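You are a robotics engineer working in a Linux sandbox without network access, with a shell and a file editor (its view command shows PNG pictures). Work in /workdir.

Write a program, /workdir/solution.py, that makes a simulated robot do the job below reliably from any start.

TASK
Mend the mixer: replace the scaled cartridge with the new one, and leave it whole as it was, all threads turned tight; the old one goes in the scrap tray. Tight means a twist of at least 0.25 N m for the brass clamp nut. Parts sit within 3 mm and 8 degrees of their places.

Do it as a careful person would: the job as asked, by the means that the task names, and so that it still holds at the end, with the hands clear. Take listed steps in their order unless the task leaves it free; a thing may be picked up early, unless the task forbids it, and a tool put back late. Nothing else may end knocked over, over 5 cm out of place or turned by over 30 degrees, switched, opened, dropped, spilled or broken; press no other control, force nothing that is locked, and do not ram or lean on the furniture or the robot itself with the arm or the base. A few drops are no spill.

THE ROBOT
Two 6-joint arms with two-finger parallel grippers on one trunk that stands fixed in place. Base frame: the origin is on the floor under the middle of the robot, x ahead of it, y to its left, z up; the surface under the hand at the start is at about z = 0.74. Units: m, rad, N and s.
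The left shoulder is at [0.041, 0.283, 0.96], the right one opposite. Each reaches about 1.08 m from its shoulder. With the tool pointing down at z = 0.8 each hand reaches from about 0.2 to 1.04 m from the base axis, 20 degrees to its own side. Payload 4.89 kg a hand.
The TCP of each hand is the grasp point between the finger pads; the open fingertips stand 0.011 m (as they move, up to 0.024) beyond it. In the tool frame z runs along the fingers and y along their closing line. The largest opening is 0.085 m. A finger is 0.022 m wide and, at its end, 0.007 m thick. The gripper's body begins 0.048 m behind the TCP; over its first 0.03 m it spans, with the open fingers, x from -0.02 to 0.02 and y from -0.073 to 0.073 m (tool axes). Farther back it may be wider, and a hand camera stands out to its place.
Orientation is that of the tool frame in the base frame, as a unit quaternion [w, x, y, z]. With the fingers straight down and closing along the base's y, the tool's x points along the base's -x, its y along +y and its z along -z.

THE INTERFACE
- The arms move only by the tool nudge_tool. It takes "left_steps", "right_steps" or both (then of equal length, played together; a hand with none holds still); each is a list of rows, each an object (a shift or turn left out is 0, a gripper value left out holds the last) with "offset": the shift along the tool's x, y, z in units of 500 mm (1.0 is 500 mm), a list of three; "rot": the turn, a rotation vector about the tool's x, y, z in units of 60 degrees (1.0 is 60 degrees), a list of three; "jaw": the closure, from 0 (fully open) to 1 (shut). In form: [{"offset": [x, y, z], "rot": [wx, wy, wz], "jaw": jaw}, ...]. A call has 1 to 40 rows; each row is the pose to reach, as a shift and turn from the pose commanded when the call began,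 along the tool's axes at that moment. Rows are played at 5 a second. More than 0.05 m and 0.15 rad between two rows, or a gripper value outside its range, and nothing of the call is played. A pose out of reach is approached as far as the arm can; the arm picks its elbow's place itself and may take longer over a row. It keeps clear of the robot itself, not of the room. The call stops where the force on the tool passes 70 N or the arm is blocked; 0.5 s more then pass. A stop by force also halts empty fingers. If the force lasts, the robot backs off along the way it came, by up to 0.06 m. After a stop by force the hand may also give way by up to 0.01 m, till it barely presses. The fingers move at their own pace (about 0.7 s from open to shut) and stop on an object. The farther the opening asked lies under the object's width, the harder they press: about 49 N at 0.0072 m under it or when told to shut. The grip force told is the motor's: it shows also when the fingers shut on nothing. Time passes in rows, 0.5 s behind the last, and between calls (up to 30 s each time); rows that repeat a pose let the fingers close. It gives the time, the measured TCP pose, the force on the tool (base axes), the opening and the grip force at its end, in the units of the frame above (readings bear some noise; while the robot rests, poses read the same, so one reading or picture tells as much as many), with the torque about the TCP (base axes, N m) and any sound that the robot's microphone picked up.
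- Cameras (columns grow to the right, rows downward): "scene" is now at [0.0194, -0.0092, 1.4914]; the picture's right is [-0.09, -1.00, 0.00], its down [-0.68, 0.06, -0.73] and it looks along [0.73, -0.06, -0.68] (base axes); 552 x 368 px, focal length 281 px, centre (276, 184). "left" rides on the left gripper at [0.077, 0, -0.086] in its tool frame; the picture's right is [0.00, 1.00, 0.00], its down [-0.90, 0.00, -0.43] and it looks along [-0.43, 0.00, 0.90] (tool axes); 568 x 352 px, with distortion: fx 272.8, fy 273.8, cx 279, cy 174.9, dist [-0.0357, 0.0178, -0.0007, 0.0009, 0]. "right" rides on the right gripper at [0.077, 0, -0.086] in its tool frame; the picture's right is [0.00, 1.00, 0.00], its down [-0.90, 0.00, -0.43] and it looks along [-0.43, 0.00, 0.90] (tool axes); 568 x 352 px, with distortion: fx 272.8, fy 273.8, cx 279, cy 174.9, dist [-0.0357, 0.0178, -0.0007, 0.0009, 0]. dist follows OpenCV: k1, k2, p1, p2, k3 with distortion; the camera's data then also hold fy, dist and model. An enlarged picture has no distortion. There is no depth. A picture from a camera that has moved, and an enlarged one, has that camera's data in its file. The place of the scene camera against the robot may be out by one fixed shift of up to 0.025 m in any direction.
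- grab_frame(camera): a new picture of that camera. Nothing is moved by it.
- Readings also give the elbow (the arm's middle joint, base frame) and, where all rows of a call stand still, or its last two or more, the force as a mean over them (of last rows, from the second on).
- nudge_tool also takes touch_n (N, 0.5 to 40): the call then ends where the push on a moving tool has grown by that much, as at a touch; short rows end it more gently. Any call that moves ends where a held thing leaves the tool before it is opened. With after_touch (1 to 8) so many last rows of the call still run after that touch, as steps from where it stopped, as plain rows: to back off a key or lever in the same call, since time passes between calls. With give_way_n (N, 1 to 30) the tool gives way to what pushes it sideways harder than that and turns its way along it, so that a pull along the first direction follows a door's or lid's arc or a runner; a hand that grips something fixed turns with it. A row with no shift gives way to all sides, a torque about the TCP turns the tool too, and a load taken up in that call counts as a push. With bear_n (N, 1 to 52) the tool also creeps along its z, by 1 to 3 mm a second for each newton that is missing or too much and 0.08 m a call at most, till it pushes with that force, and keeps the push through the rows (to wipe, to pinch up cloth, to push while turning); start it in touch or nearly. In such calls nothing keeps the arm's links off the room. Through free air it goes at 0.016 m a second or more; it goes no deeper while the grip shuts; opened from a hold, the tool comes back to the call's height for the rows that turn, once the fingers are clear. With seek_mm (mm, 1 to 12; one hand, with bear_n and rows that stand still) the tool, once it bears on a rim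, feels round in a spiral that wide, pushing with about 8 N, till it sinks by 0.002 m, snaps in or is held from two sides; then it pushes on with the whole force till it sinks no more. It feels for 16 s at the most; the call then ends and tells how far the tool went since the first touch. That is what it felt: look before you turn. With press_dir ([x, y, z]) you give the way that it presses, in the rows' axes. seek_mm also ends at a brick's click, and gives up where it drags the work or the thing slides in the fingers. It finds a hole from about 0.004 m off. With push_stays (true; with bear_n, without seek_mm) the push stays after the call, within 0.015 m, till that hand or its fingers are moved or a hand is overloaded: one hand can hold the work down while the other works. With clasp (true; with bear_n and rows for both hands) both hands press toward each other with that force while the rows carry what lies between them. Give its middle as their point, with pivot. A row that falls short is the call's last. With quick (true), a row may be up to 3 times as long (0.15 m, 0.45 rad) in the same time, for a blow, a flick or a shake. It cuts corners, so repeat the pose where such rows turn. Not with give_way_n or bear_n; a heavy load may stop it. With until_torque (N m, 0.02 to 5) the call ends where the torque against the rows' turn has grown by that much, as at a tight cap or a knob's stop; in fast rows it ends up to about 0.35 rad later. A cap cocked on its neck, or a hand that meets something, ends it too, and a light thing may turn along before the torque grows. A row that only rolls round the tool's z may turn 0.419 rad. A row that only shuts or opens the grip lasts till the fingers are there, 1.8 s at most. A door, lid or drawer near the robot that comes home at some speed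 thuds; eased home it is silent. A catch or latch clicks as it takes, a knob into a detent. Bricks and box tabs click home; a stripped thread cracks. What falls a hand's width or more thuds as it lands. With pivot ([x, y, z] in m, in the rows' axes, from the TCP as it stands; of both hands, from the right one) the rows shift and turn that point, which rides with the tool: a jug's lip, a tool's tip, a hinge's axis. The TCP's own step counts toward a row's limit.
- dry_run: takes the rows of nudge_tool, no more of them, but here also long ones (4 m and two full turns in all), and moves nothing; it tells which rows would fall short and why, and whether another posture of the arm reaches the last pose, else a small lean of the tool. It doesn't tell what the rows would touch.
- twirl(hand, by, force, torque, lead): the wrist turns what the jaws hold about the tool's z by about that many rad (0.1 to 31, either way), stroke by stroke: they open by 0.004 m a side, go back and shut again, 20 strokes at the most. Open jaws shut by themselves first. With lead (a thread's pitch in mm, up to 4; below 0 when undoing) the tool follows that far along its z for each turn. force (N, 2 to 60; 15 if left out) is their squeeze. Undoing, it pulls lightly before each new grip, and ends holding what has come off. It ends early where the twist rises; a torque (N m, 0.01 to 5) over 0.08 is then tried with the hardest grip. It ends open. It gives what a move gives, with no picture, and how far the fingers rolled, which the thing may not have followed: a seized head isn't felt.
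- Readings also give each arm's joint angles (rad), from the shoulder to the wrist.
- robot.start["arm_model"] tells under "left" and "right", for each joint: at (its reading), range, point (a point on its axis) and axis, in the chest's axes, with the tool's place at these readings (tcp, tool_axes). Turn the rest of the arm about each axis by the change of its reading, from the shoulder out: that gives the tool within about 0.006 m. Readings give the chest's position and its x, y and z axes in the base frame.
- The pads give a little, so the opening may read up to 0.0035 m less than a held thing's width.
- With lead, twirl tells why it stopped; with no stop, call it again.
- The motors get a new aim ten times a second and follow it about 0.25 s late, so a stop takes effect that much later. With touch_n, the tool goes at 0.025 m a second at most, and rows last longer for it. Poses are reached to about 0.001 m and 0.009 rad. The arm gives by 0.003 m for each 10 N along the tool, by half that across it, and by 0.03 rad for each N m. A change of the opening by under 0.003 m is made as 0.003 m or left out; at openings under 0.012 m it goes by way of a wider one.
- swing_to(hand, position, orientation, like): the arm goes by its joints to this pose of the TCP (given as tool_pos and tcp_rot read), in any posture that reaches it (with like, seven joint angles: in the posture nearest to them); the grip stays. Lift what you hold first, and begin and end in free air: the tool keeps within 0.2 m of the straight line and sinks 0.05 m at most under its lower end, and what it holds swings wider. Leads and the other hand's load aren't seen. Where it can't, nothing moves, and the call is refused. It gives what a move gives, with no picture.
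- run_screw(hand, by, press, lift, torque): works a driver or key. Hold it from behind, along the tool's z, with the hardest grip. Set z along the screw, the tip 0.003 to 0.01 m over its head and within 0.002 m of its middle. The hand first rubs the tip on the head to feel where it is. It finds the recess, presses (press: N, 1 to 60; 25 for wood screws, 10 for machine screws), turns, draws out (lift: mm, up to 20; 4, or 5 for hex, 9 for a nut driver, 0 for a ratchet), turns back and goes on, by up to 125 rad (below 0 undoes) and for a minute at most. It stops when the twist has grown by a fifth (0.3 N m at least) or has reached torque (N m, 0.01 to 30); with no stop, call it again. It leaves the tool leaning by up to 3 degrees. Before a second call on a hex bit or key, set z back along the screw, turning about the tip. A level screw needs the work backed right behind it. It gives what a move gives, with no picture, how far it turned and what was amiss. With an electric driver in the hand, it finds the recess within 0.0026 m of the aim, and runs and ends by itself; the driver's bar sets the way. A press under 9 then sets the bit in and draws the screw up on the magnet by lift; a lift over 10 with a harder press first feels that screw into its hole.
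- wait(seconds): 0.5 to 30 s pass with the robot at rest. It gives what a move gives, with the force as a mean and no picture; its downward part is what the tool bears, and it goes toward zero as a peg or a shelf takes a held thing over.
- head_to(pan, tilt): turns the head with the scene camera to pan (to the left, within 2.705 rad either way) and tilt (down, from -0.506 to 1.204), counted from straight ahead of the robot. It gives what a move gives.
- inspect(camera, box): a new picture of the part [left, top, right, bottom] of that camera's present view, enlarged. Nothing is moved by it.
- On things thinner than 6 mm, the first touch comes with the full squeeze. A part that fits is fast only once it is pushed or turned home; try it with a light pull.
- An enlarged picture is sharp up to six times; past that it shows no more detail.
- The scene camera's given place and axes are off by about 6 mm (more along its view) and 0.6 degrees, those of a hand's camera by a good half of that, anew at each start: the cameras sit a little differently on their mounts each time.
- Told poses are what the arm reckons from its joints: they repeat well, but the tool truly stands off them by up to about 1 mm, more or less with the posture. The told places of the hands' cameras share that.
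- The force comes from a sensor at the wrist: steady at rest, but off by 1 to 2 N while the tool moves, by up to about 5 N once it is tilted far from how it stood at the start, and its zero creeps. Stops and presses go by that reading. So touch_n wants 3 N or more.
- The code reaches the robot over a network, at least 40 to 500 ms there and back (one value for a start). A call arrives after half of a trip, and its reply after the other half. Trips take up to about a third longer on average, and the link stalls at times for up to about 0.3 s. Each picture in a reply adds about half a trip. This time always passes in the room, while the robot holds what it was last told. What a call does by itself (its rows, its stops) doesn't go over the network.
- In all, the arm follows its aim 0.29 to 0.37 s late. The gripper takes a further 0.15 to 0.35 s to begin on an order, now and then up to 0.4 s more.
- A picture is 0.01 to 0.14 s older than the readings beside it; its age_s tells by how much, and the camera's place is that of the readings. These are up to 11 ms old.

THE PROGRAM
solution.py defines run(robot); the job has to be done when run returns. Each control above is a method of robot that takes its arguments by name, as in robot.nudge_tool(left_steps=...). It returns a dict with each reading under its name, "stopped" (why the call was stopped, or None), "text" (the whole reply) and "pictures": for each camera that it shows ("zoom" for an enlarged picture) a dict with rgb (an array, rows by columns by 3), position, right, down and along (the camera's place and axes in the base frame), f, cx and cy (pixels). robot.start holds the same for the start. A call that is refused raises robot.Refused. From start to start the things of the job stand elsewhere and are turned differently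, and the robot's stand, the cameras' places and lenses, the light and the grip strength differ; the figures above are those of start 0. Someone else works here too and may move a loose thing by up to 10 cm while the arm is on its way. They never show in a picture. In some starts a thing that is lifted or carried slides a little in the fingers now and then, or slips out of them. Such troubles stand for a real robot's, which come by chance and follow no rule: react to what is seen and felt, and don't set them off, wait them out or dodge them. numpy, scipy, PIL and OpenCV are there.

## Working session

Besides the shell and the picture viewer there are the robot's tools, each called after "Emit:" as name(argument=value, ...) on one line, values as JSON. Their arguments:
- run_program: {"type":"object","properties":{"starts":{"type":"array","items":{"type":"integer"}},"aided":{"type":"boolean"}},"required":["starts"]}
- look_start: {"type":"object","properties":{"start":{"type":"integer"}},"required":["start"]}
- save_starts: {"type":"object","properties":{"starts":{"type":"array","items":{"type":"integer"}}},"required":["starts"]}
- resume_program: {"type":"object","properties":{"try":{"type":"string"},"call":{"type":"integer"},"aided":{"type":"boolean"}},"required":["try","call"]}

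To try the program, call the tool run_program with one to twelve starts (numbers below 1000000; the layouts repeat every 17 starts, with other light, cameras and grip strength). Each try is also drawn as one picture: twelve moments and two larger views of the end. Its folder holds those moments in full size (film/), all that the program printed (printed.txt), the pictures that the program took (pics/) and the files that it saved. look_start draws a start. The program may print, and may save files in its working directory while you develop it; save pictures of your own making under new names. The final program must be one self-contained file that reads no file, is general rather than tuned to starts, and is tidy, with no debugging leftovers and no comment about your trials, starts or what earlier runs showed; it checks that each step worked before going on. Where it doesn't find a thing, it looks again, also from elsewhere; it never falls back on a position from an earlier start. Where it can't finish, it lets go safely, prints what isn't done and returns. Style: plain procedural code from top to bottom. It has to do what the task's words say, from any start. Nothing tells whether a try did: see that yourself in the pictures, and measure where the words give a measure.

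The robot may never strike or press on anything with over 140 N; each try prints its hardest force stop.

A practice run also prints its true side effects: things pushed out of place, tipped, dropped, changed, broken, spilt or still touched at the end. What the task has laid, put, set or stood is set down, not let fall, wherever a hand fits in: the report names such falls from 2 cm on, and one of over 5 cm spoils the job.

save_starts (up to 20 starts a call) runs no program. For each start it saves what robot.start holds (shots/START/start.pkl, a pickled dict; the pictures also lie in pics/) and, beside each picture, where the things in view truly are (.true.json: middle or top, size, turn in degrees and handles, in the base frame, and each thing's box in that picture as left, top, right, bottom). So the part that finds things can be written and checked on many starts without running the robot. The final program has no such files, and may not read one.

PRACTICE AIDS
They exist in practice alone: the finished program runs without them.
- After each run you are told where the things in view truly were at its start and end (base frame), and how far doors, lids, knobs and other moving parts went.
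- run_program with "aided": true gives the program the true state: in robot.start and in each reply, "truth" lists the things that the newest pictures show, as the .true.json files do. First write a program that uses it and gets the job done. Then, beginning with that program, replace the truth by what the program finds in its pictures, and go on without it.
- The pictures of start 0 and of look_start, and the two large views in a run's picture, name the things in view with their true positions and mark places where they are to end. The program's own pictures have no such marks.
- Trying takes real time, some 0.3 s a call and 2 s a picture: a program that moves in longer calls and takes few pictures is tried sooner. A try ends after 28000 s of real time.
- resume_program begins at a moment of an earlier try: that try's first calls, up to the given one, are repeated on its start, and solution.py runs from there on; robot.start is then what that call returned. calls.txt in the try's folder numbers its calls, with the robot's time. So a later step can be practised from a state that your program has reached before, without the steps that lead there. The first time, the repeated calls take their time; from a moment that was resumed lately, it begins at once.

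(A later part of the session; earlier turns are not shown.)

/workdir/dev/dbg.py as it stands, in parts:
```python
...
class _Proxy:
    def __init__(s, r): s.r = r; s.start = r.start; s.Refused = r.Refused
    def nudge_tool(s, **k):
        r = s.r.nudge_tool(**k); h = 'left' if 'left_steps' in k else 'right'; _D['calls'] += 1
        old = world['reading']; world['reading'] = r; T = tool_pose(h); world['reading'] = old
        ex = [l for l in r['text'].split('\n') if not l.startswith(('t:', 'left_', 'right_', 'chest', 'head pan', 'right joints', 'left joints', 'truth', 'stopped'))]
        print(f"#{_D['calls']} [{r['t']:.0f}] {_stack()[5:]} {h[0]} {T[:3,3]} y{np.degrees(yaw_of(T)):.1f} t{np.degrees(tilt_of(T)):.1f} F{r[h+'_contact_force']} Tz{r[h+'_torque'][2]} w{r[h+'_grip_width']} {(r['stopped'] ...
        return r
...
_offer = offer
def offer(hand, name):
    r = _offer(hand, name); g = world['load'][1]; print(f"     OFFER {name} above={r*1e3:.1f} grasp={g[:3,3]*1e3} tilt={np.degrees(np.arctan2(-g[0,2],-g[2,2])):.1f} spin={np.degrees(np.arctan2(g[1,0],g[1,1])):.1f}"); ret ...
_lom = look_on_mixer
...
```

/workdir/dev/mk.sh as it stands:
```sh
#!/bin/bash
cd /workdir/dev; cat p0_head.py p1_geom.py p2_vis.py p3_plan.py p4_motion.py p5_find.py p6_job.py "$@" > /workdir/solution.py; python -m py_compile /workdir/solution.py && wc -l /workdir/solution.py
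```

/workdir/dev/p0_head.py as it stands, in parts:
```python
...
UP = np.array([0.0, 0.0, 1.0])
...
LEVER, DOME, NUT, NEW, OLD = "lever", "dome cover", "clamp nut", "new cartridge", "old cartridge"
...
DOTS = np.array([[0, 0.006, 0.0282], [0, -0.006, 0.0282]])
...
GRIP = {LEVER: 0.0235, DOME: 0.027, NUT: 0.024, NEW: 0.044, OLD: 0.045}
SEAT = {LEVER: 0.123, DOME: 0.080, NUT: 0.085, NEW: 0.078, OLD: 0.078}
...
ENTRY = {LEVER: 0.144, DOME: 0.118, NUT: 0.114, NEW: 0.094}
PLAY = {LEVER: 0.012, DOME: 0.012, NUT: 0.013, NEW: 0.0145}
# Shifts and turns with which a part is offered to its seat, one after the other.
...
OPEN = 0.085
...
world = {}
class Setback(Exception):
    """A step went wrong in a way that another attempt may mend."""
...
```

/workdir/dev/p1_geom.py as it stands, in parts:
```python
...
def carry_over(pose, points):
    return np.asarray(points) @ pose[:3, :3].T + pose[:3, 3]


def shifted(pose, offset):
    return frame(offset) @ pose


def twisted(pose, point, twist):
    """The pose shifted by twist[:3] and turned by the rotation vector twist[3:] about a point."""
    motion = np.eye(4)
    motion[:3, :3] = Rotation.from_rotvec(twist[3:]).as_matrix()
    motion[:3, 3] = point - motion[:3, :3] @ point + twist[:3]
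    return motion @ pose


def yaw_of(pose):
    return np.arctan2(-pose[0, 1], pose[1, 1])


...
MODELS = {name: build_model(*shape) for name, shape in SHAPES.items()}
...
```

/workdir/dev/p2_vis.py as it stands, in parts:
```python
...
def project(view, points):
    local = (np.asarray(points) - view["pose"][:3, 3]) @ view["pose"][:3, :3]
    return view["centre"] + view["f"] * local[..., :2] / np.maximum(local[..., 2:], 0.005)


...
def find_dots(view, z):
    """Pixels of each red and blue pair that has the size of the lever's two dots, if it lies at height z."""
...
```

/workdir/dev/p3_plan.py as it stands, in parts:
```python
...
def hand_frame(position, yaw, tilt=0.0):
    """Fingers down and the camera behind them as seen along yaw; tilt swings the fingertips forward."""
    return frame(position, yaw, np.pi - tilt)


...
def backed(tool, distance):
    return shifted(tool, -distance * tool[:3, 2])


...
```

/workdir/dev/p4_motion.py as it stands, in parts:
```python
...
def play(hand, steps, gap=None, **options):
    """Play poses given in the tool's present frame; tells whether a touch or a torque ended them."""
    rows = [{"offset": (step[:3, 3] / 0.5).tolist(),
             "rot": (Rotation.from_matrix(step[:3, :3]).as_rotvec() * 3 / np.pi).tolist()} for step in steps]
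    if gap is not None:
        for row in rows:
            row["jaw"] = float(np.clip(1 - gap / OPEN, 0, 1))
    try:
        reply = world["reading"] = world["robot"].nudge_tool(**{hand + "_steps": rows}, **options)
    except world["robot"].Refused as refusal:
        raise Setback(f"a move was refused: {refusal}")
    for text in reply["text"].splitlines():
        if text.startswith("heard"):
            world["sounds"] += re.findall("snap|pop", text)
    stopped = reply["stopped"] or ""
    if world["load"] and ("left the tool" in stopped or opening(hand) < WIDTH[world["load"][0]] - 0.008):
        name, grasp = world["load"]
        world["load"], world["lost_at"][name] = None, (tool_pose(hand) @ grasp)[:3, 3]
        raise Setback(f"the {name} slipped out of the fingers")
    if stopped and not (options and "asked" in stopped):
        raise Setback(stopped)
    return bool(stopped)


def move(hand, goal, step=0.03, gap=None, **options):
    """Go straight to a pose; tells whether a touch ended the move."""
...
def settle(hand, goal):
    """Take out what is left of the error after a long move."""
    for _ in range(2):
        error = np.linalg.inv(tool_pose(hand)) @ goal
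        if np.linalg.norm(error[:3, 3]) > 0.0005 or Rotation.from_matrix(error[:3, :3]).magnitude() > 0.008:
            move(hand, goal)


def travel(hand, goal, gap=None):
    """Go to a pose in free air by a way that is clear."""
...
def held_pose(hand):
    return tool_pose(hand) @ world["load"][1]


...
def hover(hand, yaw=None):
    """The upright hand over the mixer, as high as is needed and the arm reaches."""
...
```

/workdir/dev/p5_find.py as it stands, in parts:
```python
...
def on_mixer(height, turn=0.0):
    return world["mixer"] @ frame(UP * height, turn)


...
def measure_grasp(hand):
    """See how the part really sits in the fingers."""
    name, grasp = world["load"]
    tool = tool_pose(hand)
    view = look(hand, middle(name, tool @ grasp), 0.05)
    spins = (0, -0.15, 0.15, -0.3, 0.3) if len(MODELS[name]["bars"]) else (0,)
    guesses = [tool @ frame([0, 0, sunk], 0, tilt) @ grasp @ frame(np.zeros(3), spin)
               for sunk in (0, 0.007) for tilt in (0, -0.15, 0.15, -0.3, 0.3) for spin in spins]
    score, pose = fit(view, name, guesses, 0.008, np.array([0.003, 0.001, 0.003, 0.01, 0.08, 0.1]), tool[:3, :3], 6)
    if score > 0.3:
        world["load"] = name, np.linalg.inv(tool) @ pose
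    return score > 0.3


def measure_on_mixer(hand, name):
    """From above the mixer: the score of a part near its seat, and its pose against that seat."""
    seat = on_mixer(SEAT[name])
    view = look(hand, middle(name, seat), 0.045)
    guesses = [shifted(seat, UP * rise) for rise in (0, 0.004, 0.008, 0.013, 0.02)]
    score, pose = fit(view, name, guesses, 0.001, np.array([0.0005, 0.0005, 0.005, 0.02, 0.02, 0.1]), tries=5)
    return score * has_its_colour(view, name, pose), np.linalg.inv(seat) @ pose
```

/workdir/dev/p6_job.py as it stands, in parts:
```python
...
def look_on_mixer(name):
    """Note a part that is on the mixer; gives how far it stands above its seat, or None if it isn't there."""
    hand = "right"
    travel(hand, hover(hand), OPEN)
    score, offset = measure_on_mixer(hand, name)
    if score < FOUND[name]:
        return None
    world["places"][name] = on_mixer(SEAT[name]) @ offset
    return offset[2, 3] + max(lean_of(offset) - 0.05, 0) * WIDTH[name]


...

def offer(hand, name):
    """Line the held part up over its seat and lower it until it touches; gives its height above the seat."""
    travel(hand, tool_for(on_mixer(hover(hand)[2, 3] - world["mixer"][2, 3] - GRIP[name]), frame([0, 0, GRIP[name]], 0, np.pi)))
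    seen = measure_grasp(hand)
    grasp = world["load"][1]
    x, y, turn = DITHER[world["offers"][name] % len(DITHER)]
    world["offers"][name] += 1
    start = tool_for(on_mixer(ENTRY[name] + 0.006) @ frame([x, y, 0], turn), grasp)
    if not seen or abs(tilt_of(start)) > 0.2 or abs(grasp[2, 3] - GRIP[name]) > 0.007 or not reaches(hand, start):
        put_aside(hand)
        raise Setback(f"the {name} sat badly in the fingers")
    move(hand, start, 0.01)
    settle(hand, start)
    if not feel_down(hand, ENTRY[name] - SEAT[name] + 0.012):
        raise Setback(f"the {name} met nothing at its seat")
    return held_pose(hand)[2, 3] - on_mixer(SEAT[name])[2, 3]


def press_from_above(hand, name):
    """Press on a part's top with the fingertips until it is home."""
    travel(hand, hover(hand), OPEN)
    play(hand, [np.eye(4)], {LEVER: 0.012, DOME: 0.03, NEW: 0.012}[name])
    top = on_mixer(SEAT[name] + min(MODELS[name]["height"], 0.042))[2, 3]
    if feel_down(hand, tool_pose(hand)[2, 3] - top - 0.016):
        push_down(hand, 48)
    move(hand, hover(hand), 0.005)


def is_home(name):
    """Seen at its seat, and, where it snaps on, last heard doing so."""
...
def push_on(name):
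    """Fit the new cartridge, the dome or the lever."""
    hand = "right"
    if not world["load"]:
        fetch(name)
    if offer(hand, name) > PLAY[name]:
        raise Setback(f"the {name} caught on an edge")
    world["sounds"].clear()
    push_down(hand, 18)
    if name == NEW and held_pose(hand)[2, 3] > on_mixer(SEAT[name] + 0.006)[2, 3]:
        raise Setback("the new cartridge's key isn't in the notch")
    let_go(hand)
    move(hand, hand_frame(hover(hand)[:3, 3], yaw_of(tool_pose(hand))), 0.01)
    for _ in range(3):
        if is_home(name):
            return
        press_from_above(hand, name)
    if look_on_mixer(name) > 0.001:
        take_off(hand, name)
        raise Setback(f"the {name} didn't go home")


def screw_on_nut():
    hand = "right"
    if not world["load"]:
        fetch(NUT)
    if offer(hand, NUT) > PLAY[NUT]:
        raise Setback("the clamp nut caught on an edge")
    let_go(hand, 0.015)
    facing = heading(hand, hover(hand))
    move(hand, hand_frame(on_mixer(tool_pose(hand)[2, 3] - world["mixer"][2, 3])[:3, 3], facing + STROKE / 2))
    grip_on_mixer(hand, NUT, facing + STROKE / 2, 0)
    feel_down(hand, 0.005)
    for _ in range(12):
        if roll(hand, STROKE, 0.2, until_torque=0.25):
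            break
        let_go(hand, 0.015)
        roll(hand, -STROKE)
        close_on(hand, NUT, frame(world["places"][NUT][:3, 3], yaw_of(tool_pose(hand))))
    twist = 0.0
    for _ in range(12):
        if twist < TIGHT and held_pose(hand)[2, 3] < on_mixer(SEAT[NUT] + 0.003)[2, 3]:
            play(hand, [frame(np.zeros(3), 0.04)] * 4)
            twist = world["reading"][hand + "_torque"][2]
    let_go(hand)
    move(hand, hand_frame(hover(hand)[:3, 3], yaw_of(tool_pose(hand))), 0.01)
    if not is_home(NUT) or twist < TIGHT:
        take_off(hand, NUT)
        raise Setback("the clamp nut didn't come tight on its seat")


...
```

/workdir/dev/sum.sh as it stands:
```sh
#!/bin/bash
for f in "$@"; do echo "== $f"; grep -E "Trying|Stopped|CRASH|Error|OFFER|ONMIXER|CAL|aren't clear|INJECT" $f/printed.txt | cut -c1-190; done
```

```bash
cd /workdir/dev && python - <<'E'
import re
def sub(f,a,b):
    s=open(f).read(); assert s.count(a)==1,(f,a,s.count(a)); open(f,'w').write(s.replace(a,b))
sub('p4_motion.py','''    if stopped and not (options and "asked" in stopped):
''','''    if stopped and not options:
''')
sub('p4_motion.py','''        if np.linalg.norm(error[:3, 3]) > 0.0005 or Rotation.from_matrix(error[:3, :3]).magnitude() > 0.008:
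            move(hand, goal)
''','''        if np.linalg.norm(error[:3, 3]) > 0.0005 or Rotation.from_matrix(error[:3, :3]).magnitude() > 0.008:
            play(hand, [twisted(np.eye(4), np.zeros(3), 0.6 * np.r_[
                error[:3, 3], Rotation.from_matrix(error[:3, :3]).as_rotvec()])] * 2)
''')
sub('p5_find.py','''    if score > 0.3:
        world["load"] = name, np.linalg.inv(tool) @ pose
''','''    marks = carry_over(pose, DOTS)
    for dots in find_dots(view, marks[0, 2])[:1] if name == LEVER else ():
        pose = shifted(pose, least_squares(lambda shift: (project(view, marks + shift) - dots).ravel(), np.zeros(3)).x)
    if score > 0.3:
        world["load"] = name, np.linalg.inv(tool) @ pose
''')
sub('p5_find.py','''    """From above the mixer: the score of a part near its seat, and its pose against that seat."""
    seat = on_mixer(SEAT[name])
    view''','''    """Look at the mixer from the front: the score of a part near its seat, and its pose against that seat."""
    seat = on_mixer(SEAT[name])
    travel(hand, backed(hand_frame(carry_over(seat, UP * GRIP[name]), yaw_of(seat), 0.45), 0.065), OPEN)
    view''')
sub('p5_find.py','np.array([0.0005, 0.0005, 0.005, 0.02, 0.02, 0.1]), tries=5)','np.array([0.0001, 0.0001, 0.005, 0.01, 0.01, 0.1]), tries=5)')
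sub('p6_job.py','''    hand = "right"
    travel(hand, hover(hand), OPEN)
    score, offset = measure_on_mixer(hand, name)
''','''    score, offset = measure_on_mixer("right", name)
''')
sub('p6_job.py','''        raise Setback(f"the {name} met nothing at its seat")
    return held_pose(hand)[2, 3] - on_mixer(SEAT[name])[2, 3]
''','''        raise Setback(f"the {name} met nothing at its seat")
    if above_seat(hand) > PLAY[name]:
        play(hand, [np.eye(4)] * 3, bear_n=10, seek_mm=3)
    if above_seat(hand) > PLAY[name]:
        raise Setback(f"the {name} caught on an edge")
''')
sub('p6_job.py','''def offer(hand, name):
    """Line the held part up over its seat and lower it until it touches; gives its height above the seat."""
''','''def above_seat(hand):
    return held_pose(hand)[2, 3] - on_mixer(SEAT[world["load"][0]])[2, 3]


def offer(hand, name):
    """Line the held part up over its seat and lower it until it bears there; if it catches, feel for the way in."""
''')
sub('p6_job.py','''    if offer(hand, name) > PLAY[name]:
        raise Setback(f"the {name} caught on an edge")
''','''    offer(hand, name)
''')
sub('p6_job.py','''    if offer(hand, NUT) > PLAY[NUT]:
        raise Setback("the clamp nut caught on an edge")
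''','''    offer(hand, NUT)
''')
sub('p6_job.py','held_pose(hand)[2, 3] > on_mixer(SEAT[name] + 0.006)[2, 3]','above_seat(hand) > 0.006')
sub('p6_job.py','held_pose(hand)[2, 3] < on_mixer(SEAT[NUT] + 0.003)[2, 3]','above_seat(hand) < 0.003')
sub('p6_job.py','''{LEVER: 0.012, DOME: 0.03, NEW: 0.012}[name])
    top = on_mixer(SEAT[name] + min(MODELS[name]["height"], 0.042))[2, 3]''','''{LEVER: 0.012, DOME: 0.03, NEW: 0.025}[name])
    top = on_mixer(SEAT[name] + (0.035 if name == NEW else MODELS[name]["height"]))[2, 3]''')
sub('p6_job.py','''    if look_on_mixer(name) > 0.001:
''','''    if not is_home(name) and world["places"][name][2, 3] > on_mixer(SEAT[name] + 0.001)[2, 3]:
''')
sub('p0_head.py','PLAY = {LEVER: 0.012, DOME: 0.012,','PLAY = {LEVER: 0.008, DOME: 0.008,')
sub('dbg.py','''    r = _offer(hand, name); g = world['load'][1]; print(f"     OFFER {name} above={r*1e3:.1f} grasp={g[:3,3]*1e3} tilt={np.degrees(np.arctan2(-g[0,2],-g[2,2])):.1f} spin={np.degrees(np.arctan2(g[1,0],g[1,1])):.1f}"); return r''','''    try: _offer(hand, name)
    finally:
        if world['load']: g = world['load'][1]; print(f"     OFFER {name} above={above_seat(hand)*1e3:.1f} grasp={g[:3,3]*1e3} tilt={np.degrees(np.arctan2(-g[0,2],-g[2,2])):.1f} spin={np.degrees(np.arctan2(g[1,0],g[1,1])):.1f}")''')
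sub('dbg.py','''    def nudge_tool(s, **k):
''','''    def nudge_tool(s, **k):
        if 'seek_mm' in k: print('     SEEK')
''')
E
sed -i 's/INJECT/INJECT|SEEK/' sum.sh; ./mk.sh dbg.py; grep -n "settle" ../runs/017_start1/printed.txt | head -12 | cut -c1-150
```

```text
1303 /workdir/solution.py
45:#48 [67] move<settle<grip_on_mixer r [ 0.7    -0.0408  0.8462] y-0.2 t-0.2 F[0.5, 0.3, 0.2] Tz0.03 w0.0851  
46:#49 [68] move<settle<grip_on_mixer r [ 0.701  -0.0398  0.8473] y-0.7 t0.3 F[0.1, 0.5, 0.0] Tz0.01 w0.0851  
66:#67 [101] move<settle<grip_on_mixer r [ 0.6998 -0.0408  0.8486] y-99.8 t0.2 F[0.4, -0.1, 0.1] Tz0.02 w0.0808  
67:#68 [102] move<settle<grip_on_mixer r [ 0.6999 -0.0397  0.8483] y-99.8 t0.3 F[-0.1, 0.0, 0.0] Tz0.01 w0.0808  
120:#119 [197] move<settle<grip_on_mixer l [ 0.7008 -0.041   0.8628] y-26.0 t17.3 F[-2.6, 0.1, 1.0] Tz0.07 w0.0653  
121:#120 [198] move<settle<grip_on_mixer l [ 0.6997 -0.0396  0.8629] y-26.0 t17.3 F[-2.2, 1.1, 1.4] Tz0.0 w0.0653  
165:#162 [264] move<settle<offer r [ 0.6987 -0.04    0.8837] y-1.8 t0.6 F[-0.2, 0.8, -0.5] Tz0.03 w0.0347  
238:#227 [364] move<settle<offer r [ 0.6996 -0.0405  0.8827] y0.3 t1.0 F[0.9, 0.2, -0.7] Tz0.03 w0.0496  
245:#233 [377] move<settle<grip_on_mixer r [ 0.6999 -0.0406  0.8554] y140.7 t-0.1 F[0.0, 0.7, -0.2] Tz0.02 w0.0659  
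246:#234 [378] move<settle<grip_on_mixer r [ 0.6998 -0.0396  0.8545] y140.7 t-0.1 F[0.6, 0.2, -0.1] Tz0.02 w0.0659  
293:#278 [468] move<settle<offer r [ 0.6992 -0.0398  0.8918] y-0.5 t0.9 F[0.7, 0.6, 0.2] Tz0.02 w0.0584  
294:#279 [469] move<settle<offer r [ 0.6989 -0.0408  0.8908] y-0.3 t0.3 F[0.4, 0.8, 0.3] Tz0.03 w0.0584  
```

```bash
cd /workdir; sed -n 42,62p runs/017_start1/printed.txt | cut -c1-200; sed -n 305,335p runs/017_start1/printed.txt | cut -c1-200
```

```text
#45 [62] move<travel<grip_on_mixer r [ 0.7003 -0.0413  0.9202] y-0.2 t-0.2 F[-0.6, -0.4, 0.0] Tz0.01 w0.0851  
#46 [64] move<travel<grip_on_mixer r [ 0.7008 -0.0391  0.8774] y-0.7 t0.3 F[-0.6, 0.0, -0.1] Tz0.01 w0.0851  
#47 [66] move<grip_on_mixer<take_off r [ 0.6998 -0.0407  0.8462] y-0.2 t-0.2 F[0.6, 0.5, 0.1] Tz0.02 w0.0851  
#48 [67] move<settle<grip_on_mixer r [ 0.7    -0.0408  0.8462] y-0.2 t-0.2 F[0.5, 0.3, 0.2] Tz0.03 w0.0851  
#49 [68] move<settle<grip_on_mixer r [ 0.701  -0.0398  0.8473] y-0.7 t0.3 F[0.1, 0.5, 0.0] Tz0.01 w0.0851  
#50 [70] close_on<grip_on_mixer<take_off r [ 0.701  -0.0402  0.8476] y-0.7 t0.3 F[0.5, 0.2, -0.1] Tz0.01 w0.0584  
#51 [72] nudge<pull_off<take_off r [ 0.701  -0.0402  0.8476] y-0.7 t0.3 F[0.2, 0.8, -5.9] Tz0.01 w0.0584  
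#52 [73] nudge<pull_off<take_off r [ 0.701  -0.0402  0.8476] y-0.7 t0.3 F[0.1, 0.9, -14.7] Tz0.02 w0.0584  
#53 [74] nudge<pull_off<take_off r [ 0.7009 -0.0399  0.8562] y-0.7 t0.3 F[-0.2, 0.2, -0.6] Tz0.0 w0.0584  heard: pop
#54 [77] move<take_off<strip r [ 0.7007 -0.0397  0.93  ] y-0.7 t0.3 F[-0.4, 0.1, -0.5] Tz0.01 w0.0584  
#55 [78] move<travel<set_down r [ 0.7007 -0.0396  0.94  ] y-0.7 t0.3 F[0.4, 0.3, -0.5] Tz0.0 w0.0584  
#56 [82] move<travel<set_down r [ 0.69   -0.3404  0.9395] y-4.8 t0.1 F[0.1, 0.8, -0.4] Tz0.01 w0.0584  
#57 [84] move<travel<set_down r [ 0.6885 -0.3402  0.7986] y-4.8 t0.3 F[0.3, 0.2, -0.1] Tz0.01 w0.0584  
     fit#12 measure_grasp<set_down<put_aside<strip dome cover s=0.51 p=[ 0.6873 -0.3403  0.7702] yaw=-4.6 lean=0.2 TRUE [0.687, -0.34, 0.792] z0=0.771 yaw=-4 tilt=0
#59 [88] move<feel_down<set_down r [ 0.6891 -0.34    0.7676] y-4.8 t0.4 F[0.2, 0.2, 0.9] Tz0.02 w0.0584  the force on the tool changed by as much as was asked 
#60 [89] let_go<set_down<put_aside r [ 0.6891 -0.34    0.7676] y-4.8 t0.4 F[0.3, 0.0, 0.2] Tz0.03 w0.0781  
#61 [91] move<set_down<put_aside r [ 0.6881 -0.34    0.8274] y-4.8 t0.5 F[0.1, 0.1, -0.1] Tz0.01 w0.0781  
     fit#13 examine<confirm<set_down<put_aside dome cover s=0.61 p=[ 0.687  -0.3403  0.7399] yaw=-4.5 lean=0.5 TRUE [0.688, -0.34, 0.761] z0=0.74 yaw=-4 tilt=0
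     fit#13 examine<confirm<set_down<put_aside dome cover s=0.59 p=[ 0.6871 -0.3401  0.74  ] yaw=-4.5 lean=0.0 TRUE [0.688, -0.34, 0.761] z0=0.74 yaw=-4 tilt=0
Done: take off the dome cover
#63 [93] move<travel<grip_on_mixer r [ 0.6882 -0.34    0.8899] y-4.8 t0.3 F[0.1, 0.1, -0.3] Tz0.0 w0.0808  
#289 [488] move<travel<look_on_mixer r [ 0.6999 -0.0408  0.9296] y-0.5 t0.1 F[0.9, 1.0, -0.3] Tz0.0 w0.0848  
#290 [489] move<travel<look_on_mixer r [ 0.7009 -0.04    0.9299] y-0.5 t0.1 F[0.6, 1.2, -0.3] Tz0.01 w0.0848  
     fit#37 measure_on_mixer<look_on_mixer<look_on_mixer<is_home dome cover s=0.50 p=[ 0.6999 -0.0408  0.8209] yaw=-0.4 lean=1.2 TRUE [0.7, -0.04, 0.841] z0=0.82 yaw=0 tilt=0
     ONMIXER dome cover 1.19 ['snap']
Done: fit the dome cover
#292 [491] move<travel<fetch r [ 0.6281 -0.2205  0.8804] y7.9 t-0.3 F[0.8, 0.9, 0.0] Tz0.01 w0.0808  
#293 [492] move<travel<fetch r [ 0.6289 -0.2192  0.8242] y7.9 t-0.0 F[0.8, 0.8, 0.1] Tz0.02 w0.0808  
     fit#38 examine<confirm<fetch<push_on lever s=0.65 p=[ 0.6287 -0.2199  0.7403] yaw=7.8 lean=1.0 TRUE [0.597, -0.224, 0.759] z0=0.74 yaw=7 tilt=0
     fit#38 examine<confirm<fetch<push_on lever s=0.65 p=[ 0.6285 -0.22    0.74  ] yaw=7.9 lean=0.0 TRUE [0.597, -0.224, 0.759] z0=0.74 yaw=7 tilt=0
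#295 [496] move<fetch<push_on r [ 0.6282 -0.2203  0.7633] y7.9 t0.2 F[1.0, 0.9, 0.3] Tz0.02 w0.0808  
#296 [498] close_on<fetch<push_on r [ 0.6282 -0.2204  0.7633] y7.9 t0.2 F[0.8, 0.8, 0.4] Tz0.03 w0.0461  
#297 [501] move<travel<offer r [ 0.6285 -0.2205  0.9199] y7.9 t0.2 F[0.9, 0.9, -1.2] Tz0.01 w0.0461  
#298 [504] move<travel<offer r [ 0.6999 -0.039   0.9286] y-0.2 t-0.2 F[0.6, 0.2, -1.2] Tz0.01 w0.0461  
#299 [504] move<travel<offer r [ 0.7003 -0.041   0.9302] y-0.2 t-0.2 F[0.8, 1.0, -1.3] Tz0.02 w0.0461  
     fit#39 measure_grasp<offer<offer<push_on lever s=0.63 p=[ 0.7024 -0.0411  0.906 ] yaw=-0.9 lean=0.3 TRUE [0.669, -0.04, 0.926] z0=0.906 yaw=-1 tilt=0
#301 [506] move<offer<offer r [ 0.6988 -0.0401  0.9139] y-0.1 t-0.2 F[0.6, 0.8, -0.4] Tz0.01 w0.0461  
#302 [507] move<settle<offer r [ 0.6978 -0.0402  0.9133] y0.3 t-0.1 F[0.6, 0.7, -0.6] Tz0.0 w0.0461  
#303 [508] move<settle<offer r [ 0.6986 -0.0403  0.9143] y0.5 t-0.7 F[0.4, 0.3, -1.2] Tz0.01 w0.0461  
#304 [510] move<feel_down<offer r [ 0.6995 -0.0401  0.903 ] y0.5 t-0.6 F[1.6, 0.8, -0.7] Tz0.02 w0.0461  the force on the tool changed by as much as was asked 
     OFFER lever above=16.1 grasp=[-2.1606 -0.1287 24.1824] tilt=-0.5 spin=-0.7
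Trying again: the lever caught on an edge
#305 [512] move<back_off r [ 0.6984 -0.0401  0.9305] y0.5 t-0.6 F[0.8, 0.5, -1.4] Tz0.01 w0.0461  
#306 [513] move<travel<offer r [ 0.7005 -0.0403  0.9289] y-0.2 t-0.1 F[0.5, 1.0, -1.9] Tz0.0 w0.0461  
#307 [514] move<travel<offer r [ 0.7003 -0.0401  0.9301] y-0.7 t-0.1 F[0.1, 1.2, -1.1] Tz0.01 w0.0461  
     fit#40 measure_grasp<offer<offer<push_on lever s=0.58 p=[ 0.7022 -0.0404  0.9064] yaw=-1.6 lean=0.7 TRUE [0.669, -0.039, 0.926] z0=0.907 yaw=-2 tilt=0
#309 [515] move<offer<offer r [ 0.6985 -0.0403  0.9133] y0.5 t-0.6 F[0.9, 0.6, -0.9] Tz0.01 w0.0461  
#310 [517] move<feel_down<offer r [ 0.6994 -0.0404  0.9028] y0.5 t-0.5 F[4.1, 2.0, -2.3] Tz0.03 w0.0461  the force on the tool changed by as much as was asked 
     OFFER lever above=16.4 grasp=[-1.9385 -0.3041 23.6747] tilt=-0.7 spin=-0.9
Trying again: the lever caught on an edge
#311 [519] move<back_off r [ 0.6979 -0.0405  0.9304] y0.5 t-0.6 F[0.3, 1.0, -1.2] Tz0.0 w0.0461  
#312 [520] move<travel<offer r [ 0.7008 -0.0407  0.9299] y-0.1 t-0.1 F[0.1, 1.0, -1.0] Tz0.0 w0.0461  
```

Emit:
run_program(starts=[2,3,5,6,10,12,14,15,16,4,8,9], aided=true)

```text
start 2: the program ran to its end; ended at 534 s after 312 calls; force stops 0; side effects: none; picture: runs/019_start2/film.png
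truly, at the start (base frame, m): new cartridge middle [0.872, 0.048, 0.773], turned 46.0 degrees; dome cover middle [0.75, 0.01, 0.841], turned -90.0 degrees; tap lever middle [0.718, 0.01, 0.881], turned -90.0 degrees; scrap tray top [0.642, 0.274, 0.744], turned -129.0 degrees; scrap tray middle [0.642, 0.274, 0.751], turned -129.0 degrees
truly, at the end (base frame, m): new cartridge middle [0.749, 0.01, 0.851], turned -90.0 degrees; dome cover middle [0.75, 0.01, 0.841], turned -90.0 degrees; tap lever middle [0.718, 0.01, 0.881], turned -91.0 degrees; scaled cartridge middle [0.639, 0.274, 0.777], turned -70.0 degrees; scrap tray top [0.642, 0.274, 0.744], turned -129.0 degrees; scrap tray middle [0.642, 0.274, 0.751], turned -129.0 degrees

start 3: the program ran to its end; ended at 427 s after 257 calls; force stops 0; side effects: none; picture: runs/019_start3/film.png
truly, at the start (base frame, m): new cartridge middle [0.689, -0.23, 0.773], turned -163.0 degrees; dome cover middle [0.75, -0.09, 0.841], turned -90.0 degrees; tap lever middle [0.718, -0.09, 0.881], turned -90.0 degrees; scrap tray top [0.673, 0.105, 0.744], turned -113.0 degrees
truly, at the end (base frame, m): new cartridge middle [0.749, -0.09, 0.851], turned -90.0 degrees; dome cover middle [0.75, -0.09, 0.841], turned -90.0 degrees; tap lever middle [0.648, -0.354, 0.759], turned -99.0 degrees; scaled cartridge middle [0.671, 0.106, 0.777], turned -78.0 degrees; scrap tray top [0.673, 0.105, 0.744], turned -113.0 degrees

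start 5: the program ran to its end; ended at 513 s after 286 calls; force stops 0; side effects: none; picture: runs/019_start5/film.png
truly, at the start (base frame, m): new cartridge middle [0.757, -0.195, 0.773], turned 41.0 degrees; dome cover middle [0.7, -0.04, 0.841], turned -90.0 degrees; tap lever middle [0.668, -0.04, 0.881], turned -90.0 degrees; scrap tray top [0.648, 0.181, 0.744], turned -61.0 degrees; scrap tray middle [0.648, 0.181, 0.751], turned -61.0 degrees
truly, at the end (base frame, m): new cartridge middle [0.699, -0.04, 0.851], turned -91.0 degrees; dome cover middle [0.7, -0.04, 0.841], turned -95.0 degrees; tap lever middle [0.668, -0.04, 0.881], turned -91.0 degrees; scaled cartridge middle [0.65, 0.182, 0.777], turned -74.0 degrees; scrap tray top [0.648, 0.181, 0.744], turned -61.0 degrees; scrap tray middle [0.648, 0.181, 0.751], turned -61.0 degrees

start 6: the program ran to its end; ended at 669 s after 389 calls; force stops 0; side effects: none; picture: runs/019_start6/film.png
truly, at the start (base frame, m): new cartridge middle [0.932, -0.151, 0.773], turned 19.0 degrees; dome cover middle [0.85, 0.01, 0.841], turned -90.0 degrees; tap lever middle [0.818, 0.01, 0.881], turned -90.0 degrees; scrap tray top [0.848, 0.192, 0.744], turned -102.0 degrees
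truly, at the end (base frame, m): new cartridge middle [0.849, 0.01, 0.851], turned -90.0 degrees; dome cover middle [0.85, 0.01, 0.841], turned -80.0 degrees; tap lever middle [0.818, 0.009, 0.881], turned -89.0 degrees; scaled cartridge middle [0.846, 0.191, 0.777], turned -78.0 degrees; scrap tray top [0.848, 0.192, 0.744], turned -102.0 degrees

start 10: the program ran to its end; ended at 525 s after 285 calls; force stops 0; side effects: none; picture: runs/019_start10/film.png
truly, at the start (base frame, m): new cartridge middle [0.817, -0.264, 0.773], turned -15.0 degrees; dome cover middle [0.8, -0.04, 0.841], turned -90.0 degrees; tap lever middle [0.768, -0.04, 0.881], turned -90.0 degrees; scrap tray top [0.702, 0.153, 0.744], turned -84.0 degrees; scrap tray middle [0.702, 0.153, 0.751], turned -84.0 degrees
truly, at the end (base frame, m): new cartridge middle [0.799, -0.04, 0.851], turned -90.0 degrees; dome cover middle [0.8, -0.04, 0.841], turned -90.0 degrees; tap lever middle [0.768, -0.04, 0.881], turned -91.0 degrees; scaled cartridge middle [0.696, 0.151, 0.777], turned -79.0 degrees; scrap tray top [0.702, 0.153, 0.744], turned -84.0 degrees; scrap tray middle [0.702, 0.153, 0.751], turned -84.0 degrees

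start 12: the program ran to its end; ended at 498 s after 297 calls; force stops 0; side effects: none; picture: runs/019_start12/film.png
truly, at the start (base frame, m): new cartridge middle [0.739, -0.169, 0.773], turned -18.0 degrees; dome cover middle [0.75, 0.01, 0.841], turned -90.0 degrees; tap lever middle [0.718, 0.01, 0.881], turned -90.0 degrees; scrap tray top [0.741, 0.262, 0.744], turned -66.0 degrees
truly, at the end (base frame, m): new cartridge middle [0.749, 0.01, 0.851], turned -90.0 degrees; dome cover middle [0.75, 0.01, 0.841], turned -85.0 degrees; tap lever middle [0.718, 0.01, 0.881], turned -90.0 degrees; scaled cartridge middle [0.736, 0.258, 0.777], turned -72.0 degrees; scrap tray top [0.741, 0.262, 0.744], turned -66.0 degrees; scrap tray middle [0.741, 0.262, 0.751], turned -66.0 degrees

start 14: the program ran to its end; ended at 532 s after 291 calls; force stops 0; side effects: none; picture: runs/019_start14/film.png
truly, at the start (base frame, m): new cartridge middle [0.809, -0.215, 0.773], turned 140.0 degrees; dome cover middle [0.8, -0.04, 0.841], turned -90.0 degrees; tap lever middle [0.768, -0.04, 0.881], turned -90.0 degrees; scrap tray top [0.894, 0.251, 0.744], turned -86.0 degrees
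truly, at the end (base frame, m): new cartridge middle [0.799, -0.04, 0.851], turned -90.0 degrees; dome cover middle [0.8, -0.04, 0.841], turned -90.0 degrees; tap lever middle [0.768, -0.039, 0.881], turned -91.0 degrees; scaled cartridge middle [0.894, 0.249, 0.777], turned -77.0 degrees; scrap tray top [0.894, 0.251, 0.744], turned -86.0 degrees

start 15: the program ran to its end; ended at 192 s after 145 calls; force stops 0; side effects: mixer dome is still touched; picture: runs/019_start15/film.png
truly, at the start (base frame, m): new cartridge middle [0.735, -0.067, 0.773], turned 84.0 degrees; dome cover middle [0.65, -0.09, 0.841], turned -90.0 degrees; tap lever middle [0.618, -0.09, 0.881], turned -90.0 degrees; scrap tray top [0.607, 0.146, 0.744], turned -79.0 degrees; scrap tray middle [0.607, 0.146, 0.751], turned -79.0 degrees
truly, at the end (base frame, m): new cartridge middle [0.735, -0.067, 0.773], turned 84.0 degrees; brass clamp nut middle [0.65, -0.09, 0.841], turned -90.0 degrees; dome cover middle [0.575, -0.269, 0.761], turned -69.0 degrees; tap lever middle [0.703, -0.353, 0.754], turned 171.0 degrees; scrap tray top [0.607, 0.146, 0.744], turned -79.0 degrees; leaflet middle [0.913, -0.052, 0.873], turned -94.0 degrees; scrap tray middle [0.607, 0.146, 0.751], turned -79.0 degrees

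start 16: the program ran to its end; ended at 486 s after 293 calls; force stops 0; side effects: none; picture: runs/019_start16/film.png
truly, at the start (base frame, m): new cartridge middle [0.845, -0.176, 0.773], turned -133.0 degrees; dome cover middle [0.8, -0.04, 0.841], turned -90.0 degrees; tap lever middle [0.768, -0.04, 0.881], turned -90.0 degrees; scrap tray top [0.781, 0.227, 0.744], turned -109.0 degrees; scrap tray middle [0.781, 0.227, 0.751], turned -109.0 degrees
truly, at the end (base frame, m): new cartridge middle [0.799, -0.04, 0.851], turned -90.0 degrees; dome cover middle [0.8, -0.04, 0.841], turned -90.0 degrees; tap lever middle [0.768, -0.04, 0.881], turned -91.0 degrees; scaled cartridge middle [0.773, 0.225, 0.777], turned -72.0 degrees; scrap tray top [0.781, 0.227, 0.744], turned -109.0 degrees

start 4: the program ran to its end; ended at 414 s after 266 calls; force stops 0; side effects: none; picture: runs/019_start4/film.png
truly, at the start (base frame, m): new cartridge middle [0.735, -0.156, 0.773], turned -55.0 degrees; dome cover middle [0.75, 0.01, 0.841], turned -90.0 degrees; tap lever middle [0.718, 0.01, 0.881], turned -90.0 degrees; scrap tray top [0.655, 0.314, 0.744], turned -56.0 degrees
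truly, at the end (base frame, m): new cartridge middle [0.749, 0.01, 0.851], turned -90.0 degrees; dome cover middle [0.75, 0.01, 0.841], turned -90.0 degrees; tap lever middle [0.589, -0.119, 0.759], turned -72.0 degrees; scaled cartridge middle [0.654, 0.313, 0.777], turned -66.0 degrees; scrap tray top [0.655, 0.314, 0.744], turned -56.0 degrees; scrap tray middle [0.655, 0.314, 0.751], turned -56.0 degrees

start 8: the program ran to its end; ended at 623 s after 348 calls; force stops 0; side effects: none; picture: runs/019_start8/film.png
truly, at the start (base frame, m): new cartridge middle [0.758, -0.286, 0.773], turned 164.0 degrees; dome cover middle [0.8, -0.09, 0.841], turned -90.0 degrees; tap lever middle [0.768, -0.09, 0.881], turned -90.0 degrees; scrap tray top [0.798, 0.222, 0.744], turned -55.0 degrees; scrap tray middle [0.798, 0.222, 0.751], turned -55.0 degrees
truly, at the end (base frame, m): new cartridge middle [0.799, -0.09, 0.851], turned -90.0 degrees; dome cover middle [0.8, -0.09, 0.841], turned -90.0 degrees; tap lever middle [0.637, -0.214, 0.759], turned -82.0 degrees; scaled cartridge middle [0.797, 0.218, 0.777], turned -69.0 degrees; scrap tray top [0.798, 0.222, 0.744], turned -55.0 degrees

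start 9: the program ran to its end; ended at 528 s after 308 calls; force stops 0; side effects: none; picture: runs/019_start9/film.png
truly, at the start (base frame, m): new cartridge middle [0.715, -0.151, 0.773], turned 72.0 degrees; dome cover middle [0.75, 0.01, 0.841], turned -90.0 degrees; tap lever middle [0.718, 0.01, 0.881], turned -90.0 degrees; scrap tray top [0.627, 0.197, 0.744], turned -124.0 degrees; scrap tray middle [0.627, 0.197, 0.751], turned -124.0 degrees
truly, at the end (base frame, m): new cartridge middle [0.749, 0.01, 0.851], turned -90.0 degrees; dome cover middle [0.75, 0.01, 0.841], turned -90.0 degrees; tap lever middle [0.718, 0.01, 0.881], turned -91.0 degrees; scaled cartridge middle [0.623, 0.199, 0.777], turned -78.0 degrees; scrap tray top [0.627, 0.197, 0.744], turned -124.0 degrees; scrap tray middle [0.627, 0.197, 0.751], turned -124.0 degrees
```

```bash
cd /workdir; dev/sum.sh runs/019_start{3,4,8,15,6,2,5,10,12,14,16,9} | grep -v CAL
```

```text
== runs/019_start3
     OFFER new cartridge above=13.7 grasp=[-0.5535 -0.0311 45.9646] tilt=0.9 spin=0.1
     ONMIXER new cartridge 0.32 []
     OFFER clamp nut above=6.4 grasp=[ 0.7442 -0.1433 24.897 ] tilt=1.2 spin=-0.4
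     ONMIXER clamp nut 1.14 []
     OFFER dome cover above=0.7 grasp=[-0.2879  0.1458 29.0983] tilt=0.4 spin=-0.1
     ONMIXER dome cover None ['snap']
Trying again: the dome cover isn't on the mixer
     ONMIXER dome cover None ['snap']
Stopped, as no hand can get at the dome cover where it lies. Not done: fit the dome cover; fit the lever
== runs/019_start4
     OFFER new cartridge above=7.0 grasp=[-1.1362 -0.0792 44.7342] tilt=0.6 spin=-0.5
     ONMIXER new cartridge 0.08 []
     OFFER clamp nut above=5.7 grasp=[ 0.037  -0.2884 24.0748] tilt=0.7 spin=-0.5
     ONMIXER clamp nut -0.19 []
     OFFER dome cover above=0.4 grasp=[ 0.1755 -0.2423 28.5778] tilt=-0.1 spin=0.3
     ONMIXER dome cover None ['snap']
Trying again: the dome cover isn't on the mixer
     ONMIXER dome cover None ['snap']
Stopped, as no hand can get at the dome cover where it lies. Not done: fit the dome cover; fit the lever
== runs/019_start8
     OFFER new cartridge above=7.0 grasp=[-0.8411  0.0112 45.5146] tilt=0.8 spin=-0.2
     ONMIXER new cartridge 0.36 []
     OFFER clamp nut above=10.2 grasp=[-0.0902 -0.1388 24.0639] tilt=1.3 spin=-0.6
     ONMIXER clamp nut -0.26 []
Trying again: the clamp nut didn't come tight on its seat
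     OFFER clamp nut above=6.5 grasp=[ 0.4502  0.2982 24.0286] tilt=1.0 spin=-0.7
     ONMIXER clamp nut -0.17 []
     OFFER dome cover above=1.0 grasp=[-0.823  -0.227  27.9769] tilt=0.3 spin=-0.3
     ONMIXER dome cover None ['snap']
Trying again: the dome cover isn't on the mixer
     ONMIXER dome cover None ['snap']
Stopped, as no hand can get at the dome cover where it lies. Not done: fit the dome cover; fit the lever
== runs/019_start15
Trying again: the lever slipped out of the fingers
Trying again: the dome cover didn't come down on the table
Trying again: the dome cover didn't come down on the table
Trying again: the dome cover didn't come down on the table
Trying again: the dome cover didn't come down on the table
Trying again: the dome cover didn't come down on the table
Trying again: the dome cover didn't come down on the table
Trying again: the dome cover didn't come down on the table
Trying again: the dome cover didn't come down on the table
Stopped, as it went wrong too often. Not done: take off the dome cover; undo the clamp nut; put the old cartridge in the scrap tray; fit the new cartridge; tighten the clamp nut; fit the dom
Trying again: the dome cover didn't come down on the table
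Trying again: the dome cover didn't come down on the table
Trying again: the dome cover didn't come down on the table
Trying again: the dome cover didn't come down on the table
Trying again: the dome cover didn't come down on the table
Trying again: the dome cover didn't come down on the table
Trying again: the dome cover didn't come down on the table
Trying again: the dome cover didn't come down on the table
The hands aren't clear, as it went wrong too often
== runs/019_start6
Trying again: the new cartridge sat badly in the fingers
     OFFER new cartridge above=6.7 grasp=[-0.8141  0.0672 46.3296] tilt=1.2 spin=5.8
     ONMIXER new cartridge 1.55 []
     OFFER clamp nut above=8.9 grasp=[ 0.0118  0.5501 24.0933] tilt=1.4 spin=-0.4
     ONMIXER clamp nut -0.02 []
Trying again: the clamp nut didn't come tight on its seat
     OFFER clamp nut above=6.4 grasp=[-0.182   0.4877 24.4598] tilt=0.8 spin=-0.5
     ONMIXER clamp nut -0.3 []
     OFFER dome cover above=1.1 grasp=[-1.4219  0.2767 29.8237] tilt=2.3 spin=1.0
     ONMIXER dome cover -0.73 ['snap']
     OFFER lever above=0.8 grasp=[-2.4872  0.4535 25.577 ] tilt=-0.9 spin=-0.2
     ONMIXER lever 0.06 []
     ONMIXER lever -0.34 ['snap']
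== runs/019_start2
     OFFER new cartridge above=7.5 grasp=[ 0.0976 -0.3768 45.0838] tilt=1.0 spin=-0.0
     ONMIXER new cartridge 0.18 []
     OFFER clamp nut above=5.8 grasp=[ 0.4947 -0.0838 24.4818] tilt=0.7 spin=-0.1
     ONMIXER clamp nut 0.09 []
     OFFER dome cover above=6.1 grasp=[-0.0627 -0.1128 28.8035] tilt=0.3 spin=0.3
     ONMIXER dome cover -0.34 ['snap']
     SEEK
     OFFER lever above=1.0 grasp=[-1.4984  0.0476 24.7248] tilt=-1.1 spin=-0.9
     ONMIXER lever -0.13 []
     ONMIXER lever -0.11 ['snap']
== runs/019_start5
     OFFER new cartridge above=10.6 grasp=[-0.1744 -0.1249 43.8278] tilt=0.4 spin=0.2
     ONMIXER new cartridge -0.38 []
     OFFER clamp nut above=8.9 grasp=[ 0.6025  0.1319 23.3768] tilt=0.4 spin=-0.2
     ONMIXER clamp nut 0.07 []
     OFFER dome cover above=1.0 grasp=[ 0.1164  0.1123 27.8694] tilt=-0.4 spin=-0.2
     ONMIXER dome cover -0.46 ['snap']
     OFFER lever above=1.4 grasp=[ 0.3456  0.1364 23.9663] tilt=-1.6 spin=0.2
     ONMIXER lever -0.09 []
     ONMIXER lever -0.25 ['snap']
== runs/019_start10
     OFFER new cartridge above=10.0 grasp=[-0.6874 -0.3879 44.9007] tilt=0.7 spin=-0.6
     ONMIXER new cartridge -0.29 []
     OFFER clamp nut above=8.9 grasp=[ 0.096  -0.0369 24.0197] tilt=1.3 spin=0.1
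     ONMIXER clamp nut 0.19 []
     OFFER dome cover above=0.4 grasp=[ 0.3212 -0.0902 28.1001] tilt=0.6 spin=0.2
     ONMIXER dome cover -0.29 ['snap']
     OFFER lever above=1.5 grasp=[ 0.7563  0.3032 23.7536] tilt=-0.1 spin=-0.6
     ONMIXER lever 0.06 []
     ONMIXER lever 0.4 ['snap']
== runs/019_start12
     OFFER new cartridge above=10.6 grasp=[ 0.1704 -0.2014 43.5487] tilt=0.5 spin=-0.4
     ONMIXER new cartridge -0.13 []
     OFFER clamp nut above=6.7 grasp=[ 0.6415 -0.1122 22.8883] tilt=0.9 spin=-0.2
     ONMIXER clamp nut -0.02 []
     OFFER dome cover above=0.5 grasp=[ 0.2337  0.0149 28.2818] tilt=-0.2 spin=-0.0
     ONMIXER dome cover -0.58 ['snap']
     SEEK
     OFFER lever above=0.7 grasp=[-0.406   0.1076 23.7006] tilt=-1.2 spin=-0.3
     ONMIXER lever -0.13 []
     ONMIXER lever 0.05 ['snap']
== runs/019_start14
     OFFER new cartridge above=8.7 grasp=[-0.9698 -0.3966 44.0475] tilt=0.4 spin=-0.4
     ONMIXER new cartridge 0.31 []
     OFFER clamp nut above=5.8 grasp=[-0.2072 -0.0125 23.6741] tilt=0.8 spin=4.7
     ONMIXER clamp nut 0.82 []
     OFFER dome cover above=1.2 grasp=[-1.0048  0.2478 27.2084] tilt=-0.3 spin=-0.2
     ONMIXER dome cover -0.44 ['snap']
     OFFER lever above=1.1 grasp=[-0.5481 -0.2296 23.4465] tilt=-0.3 spin=-0.0
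     ONMIXER lever -0.14 []
     ONMIXER lever -0.44 ['snap']
== runs/019_start16
     OFFER new cartridge above=9.7 grasp=[ 0.0286 -0.2397 47.6132] tilt=1.5 spin=-0.3
     ONMIXER new cartridge 0.37 []
     OFFER clamp nut above=6.7 grasp=[-0.1991 -0.496  24.7561] tilt=1.1 spin=-0.1
     ONMIXER clamp nut 0.9 []
     OFFER dome cover above=0.7 grasp=[-0.844  -0.1438 28.594 ] tilt=0.6 spin=-0.0
     ONMIXER dome cover -0.5 ['snap']
     OFFER lever above=1.4 grasp=[-0.9412 -0.2184 24.2482] tilt=-0.6 spin=0.6
     ONMIXER lever 0.5 []
     ONMIXER lever 0.21 ['snap']
== runs/019_start9
     OFFER new cartridge above=9.2 grasp=[-0.2297  0.1803 44.4116] tilt=0.6 spin=0.3
     ONMIXER new cartridge 0.06 []
     OFFER clamp nut above=5.8 grasp=[ 0.0114  0.3049 23.5008] tilt=0.1 spin=0.9
     ONMIXER clamp nut 0.79 []
     OFFER dome cover above=1.9 grasp=[-0.1946 -0.136  25.9202] tilt=-0.3 spin=0.0
     ONMIXER dome cover 0.08 []
     ONMIXER dome cover -0.28 ['snap']
     OFFER lever above=1.4 grasp=[ 0.7649 -0.0259 23.2113] tilt=-0.6 spin=0.7
     ONMIXER lever -0.24 []
     ONMIXER lever 0.12 ['snap']
```

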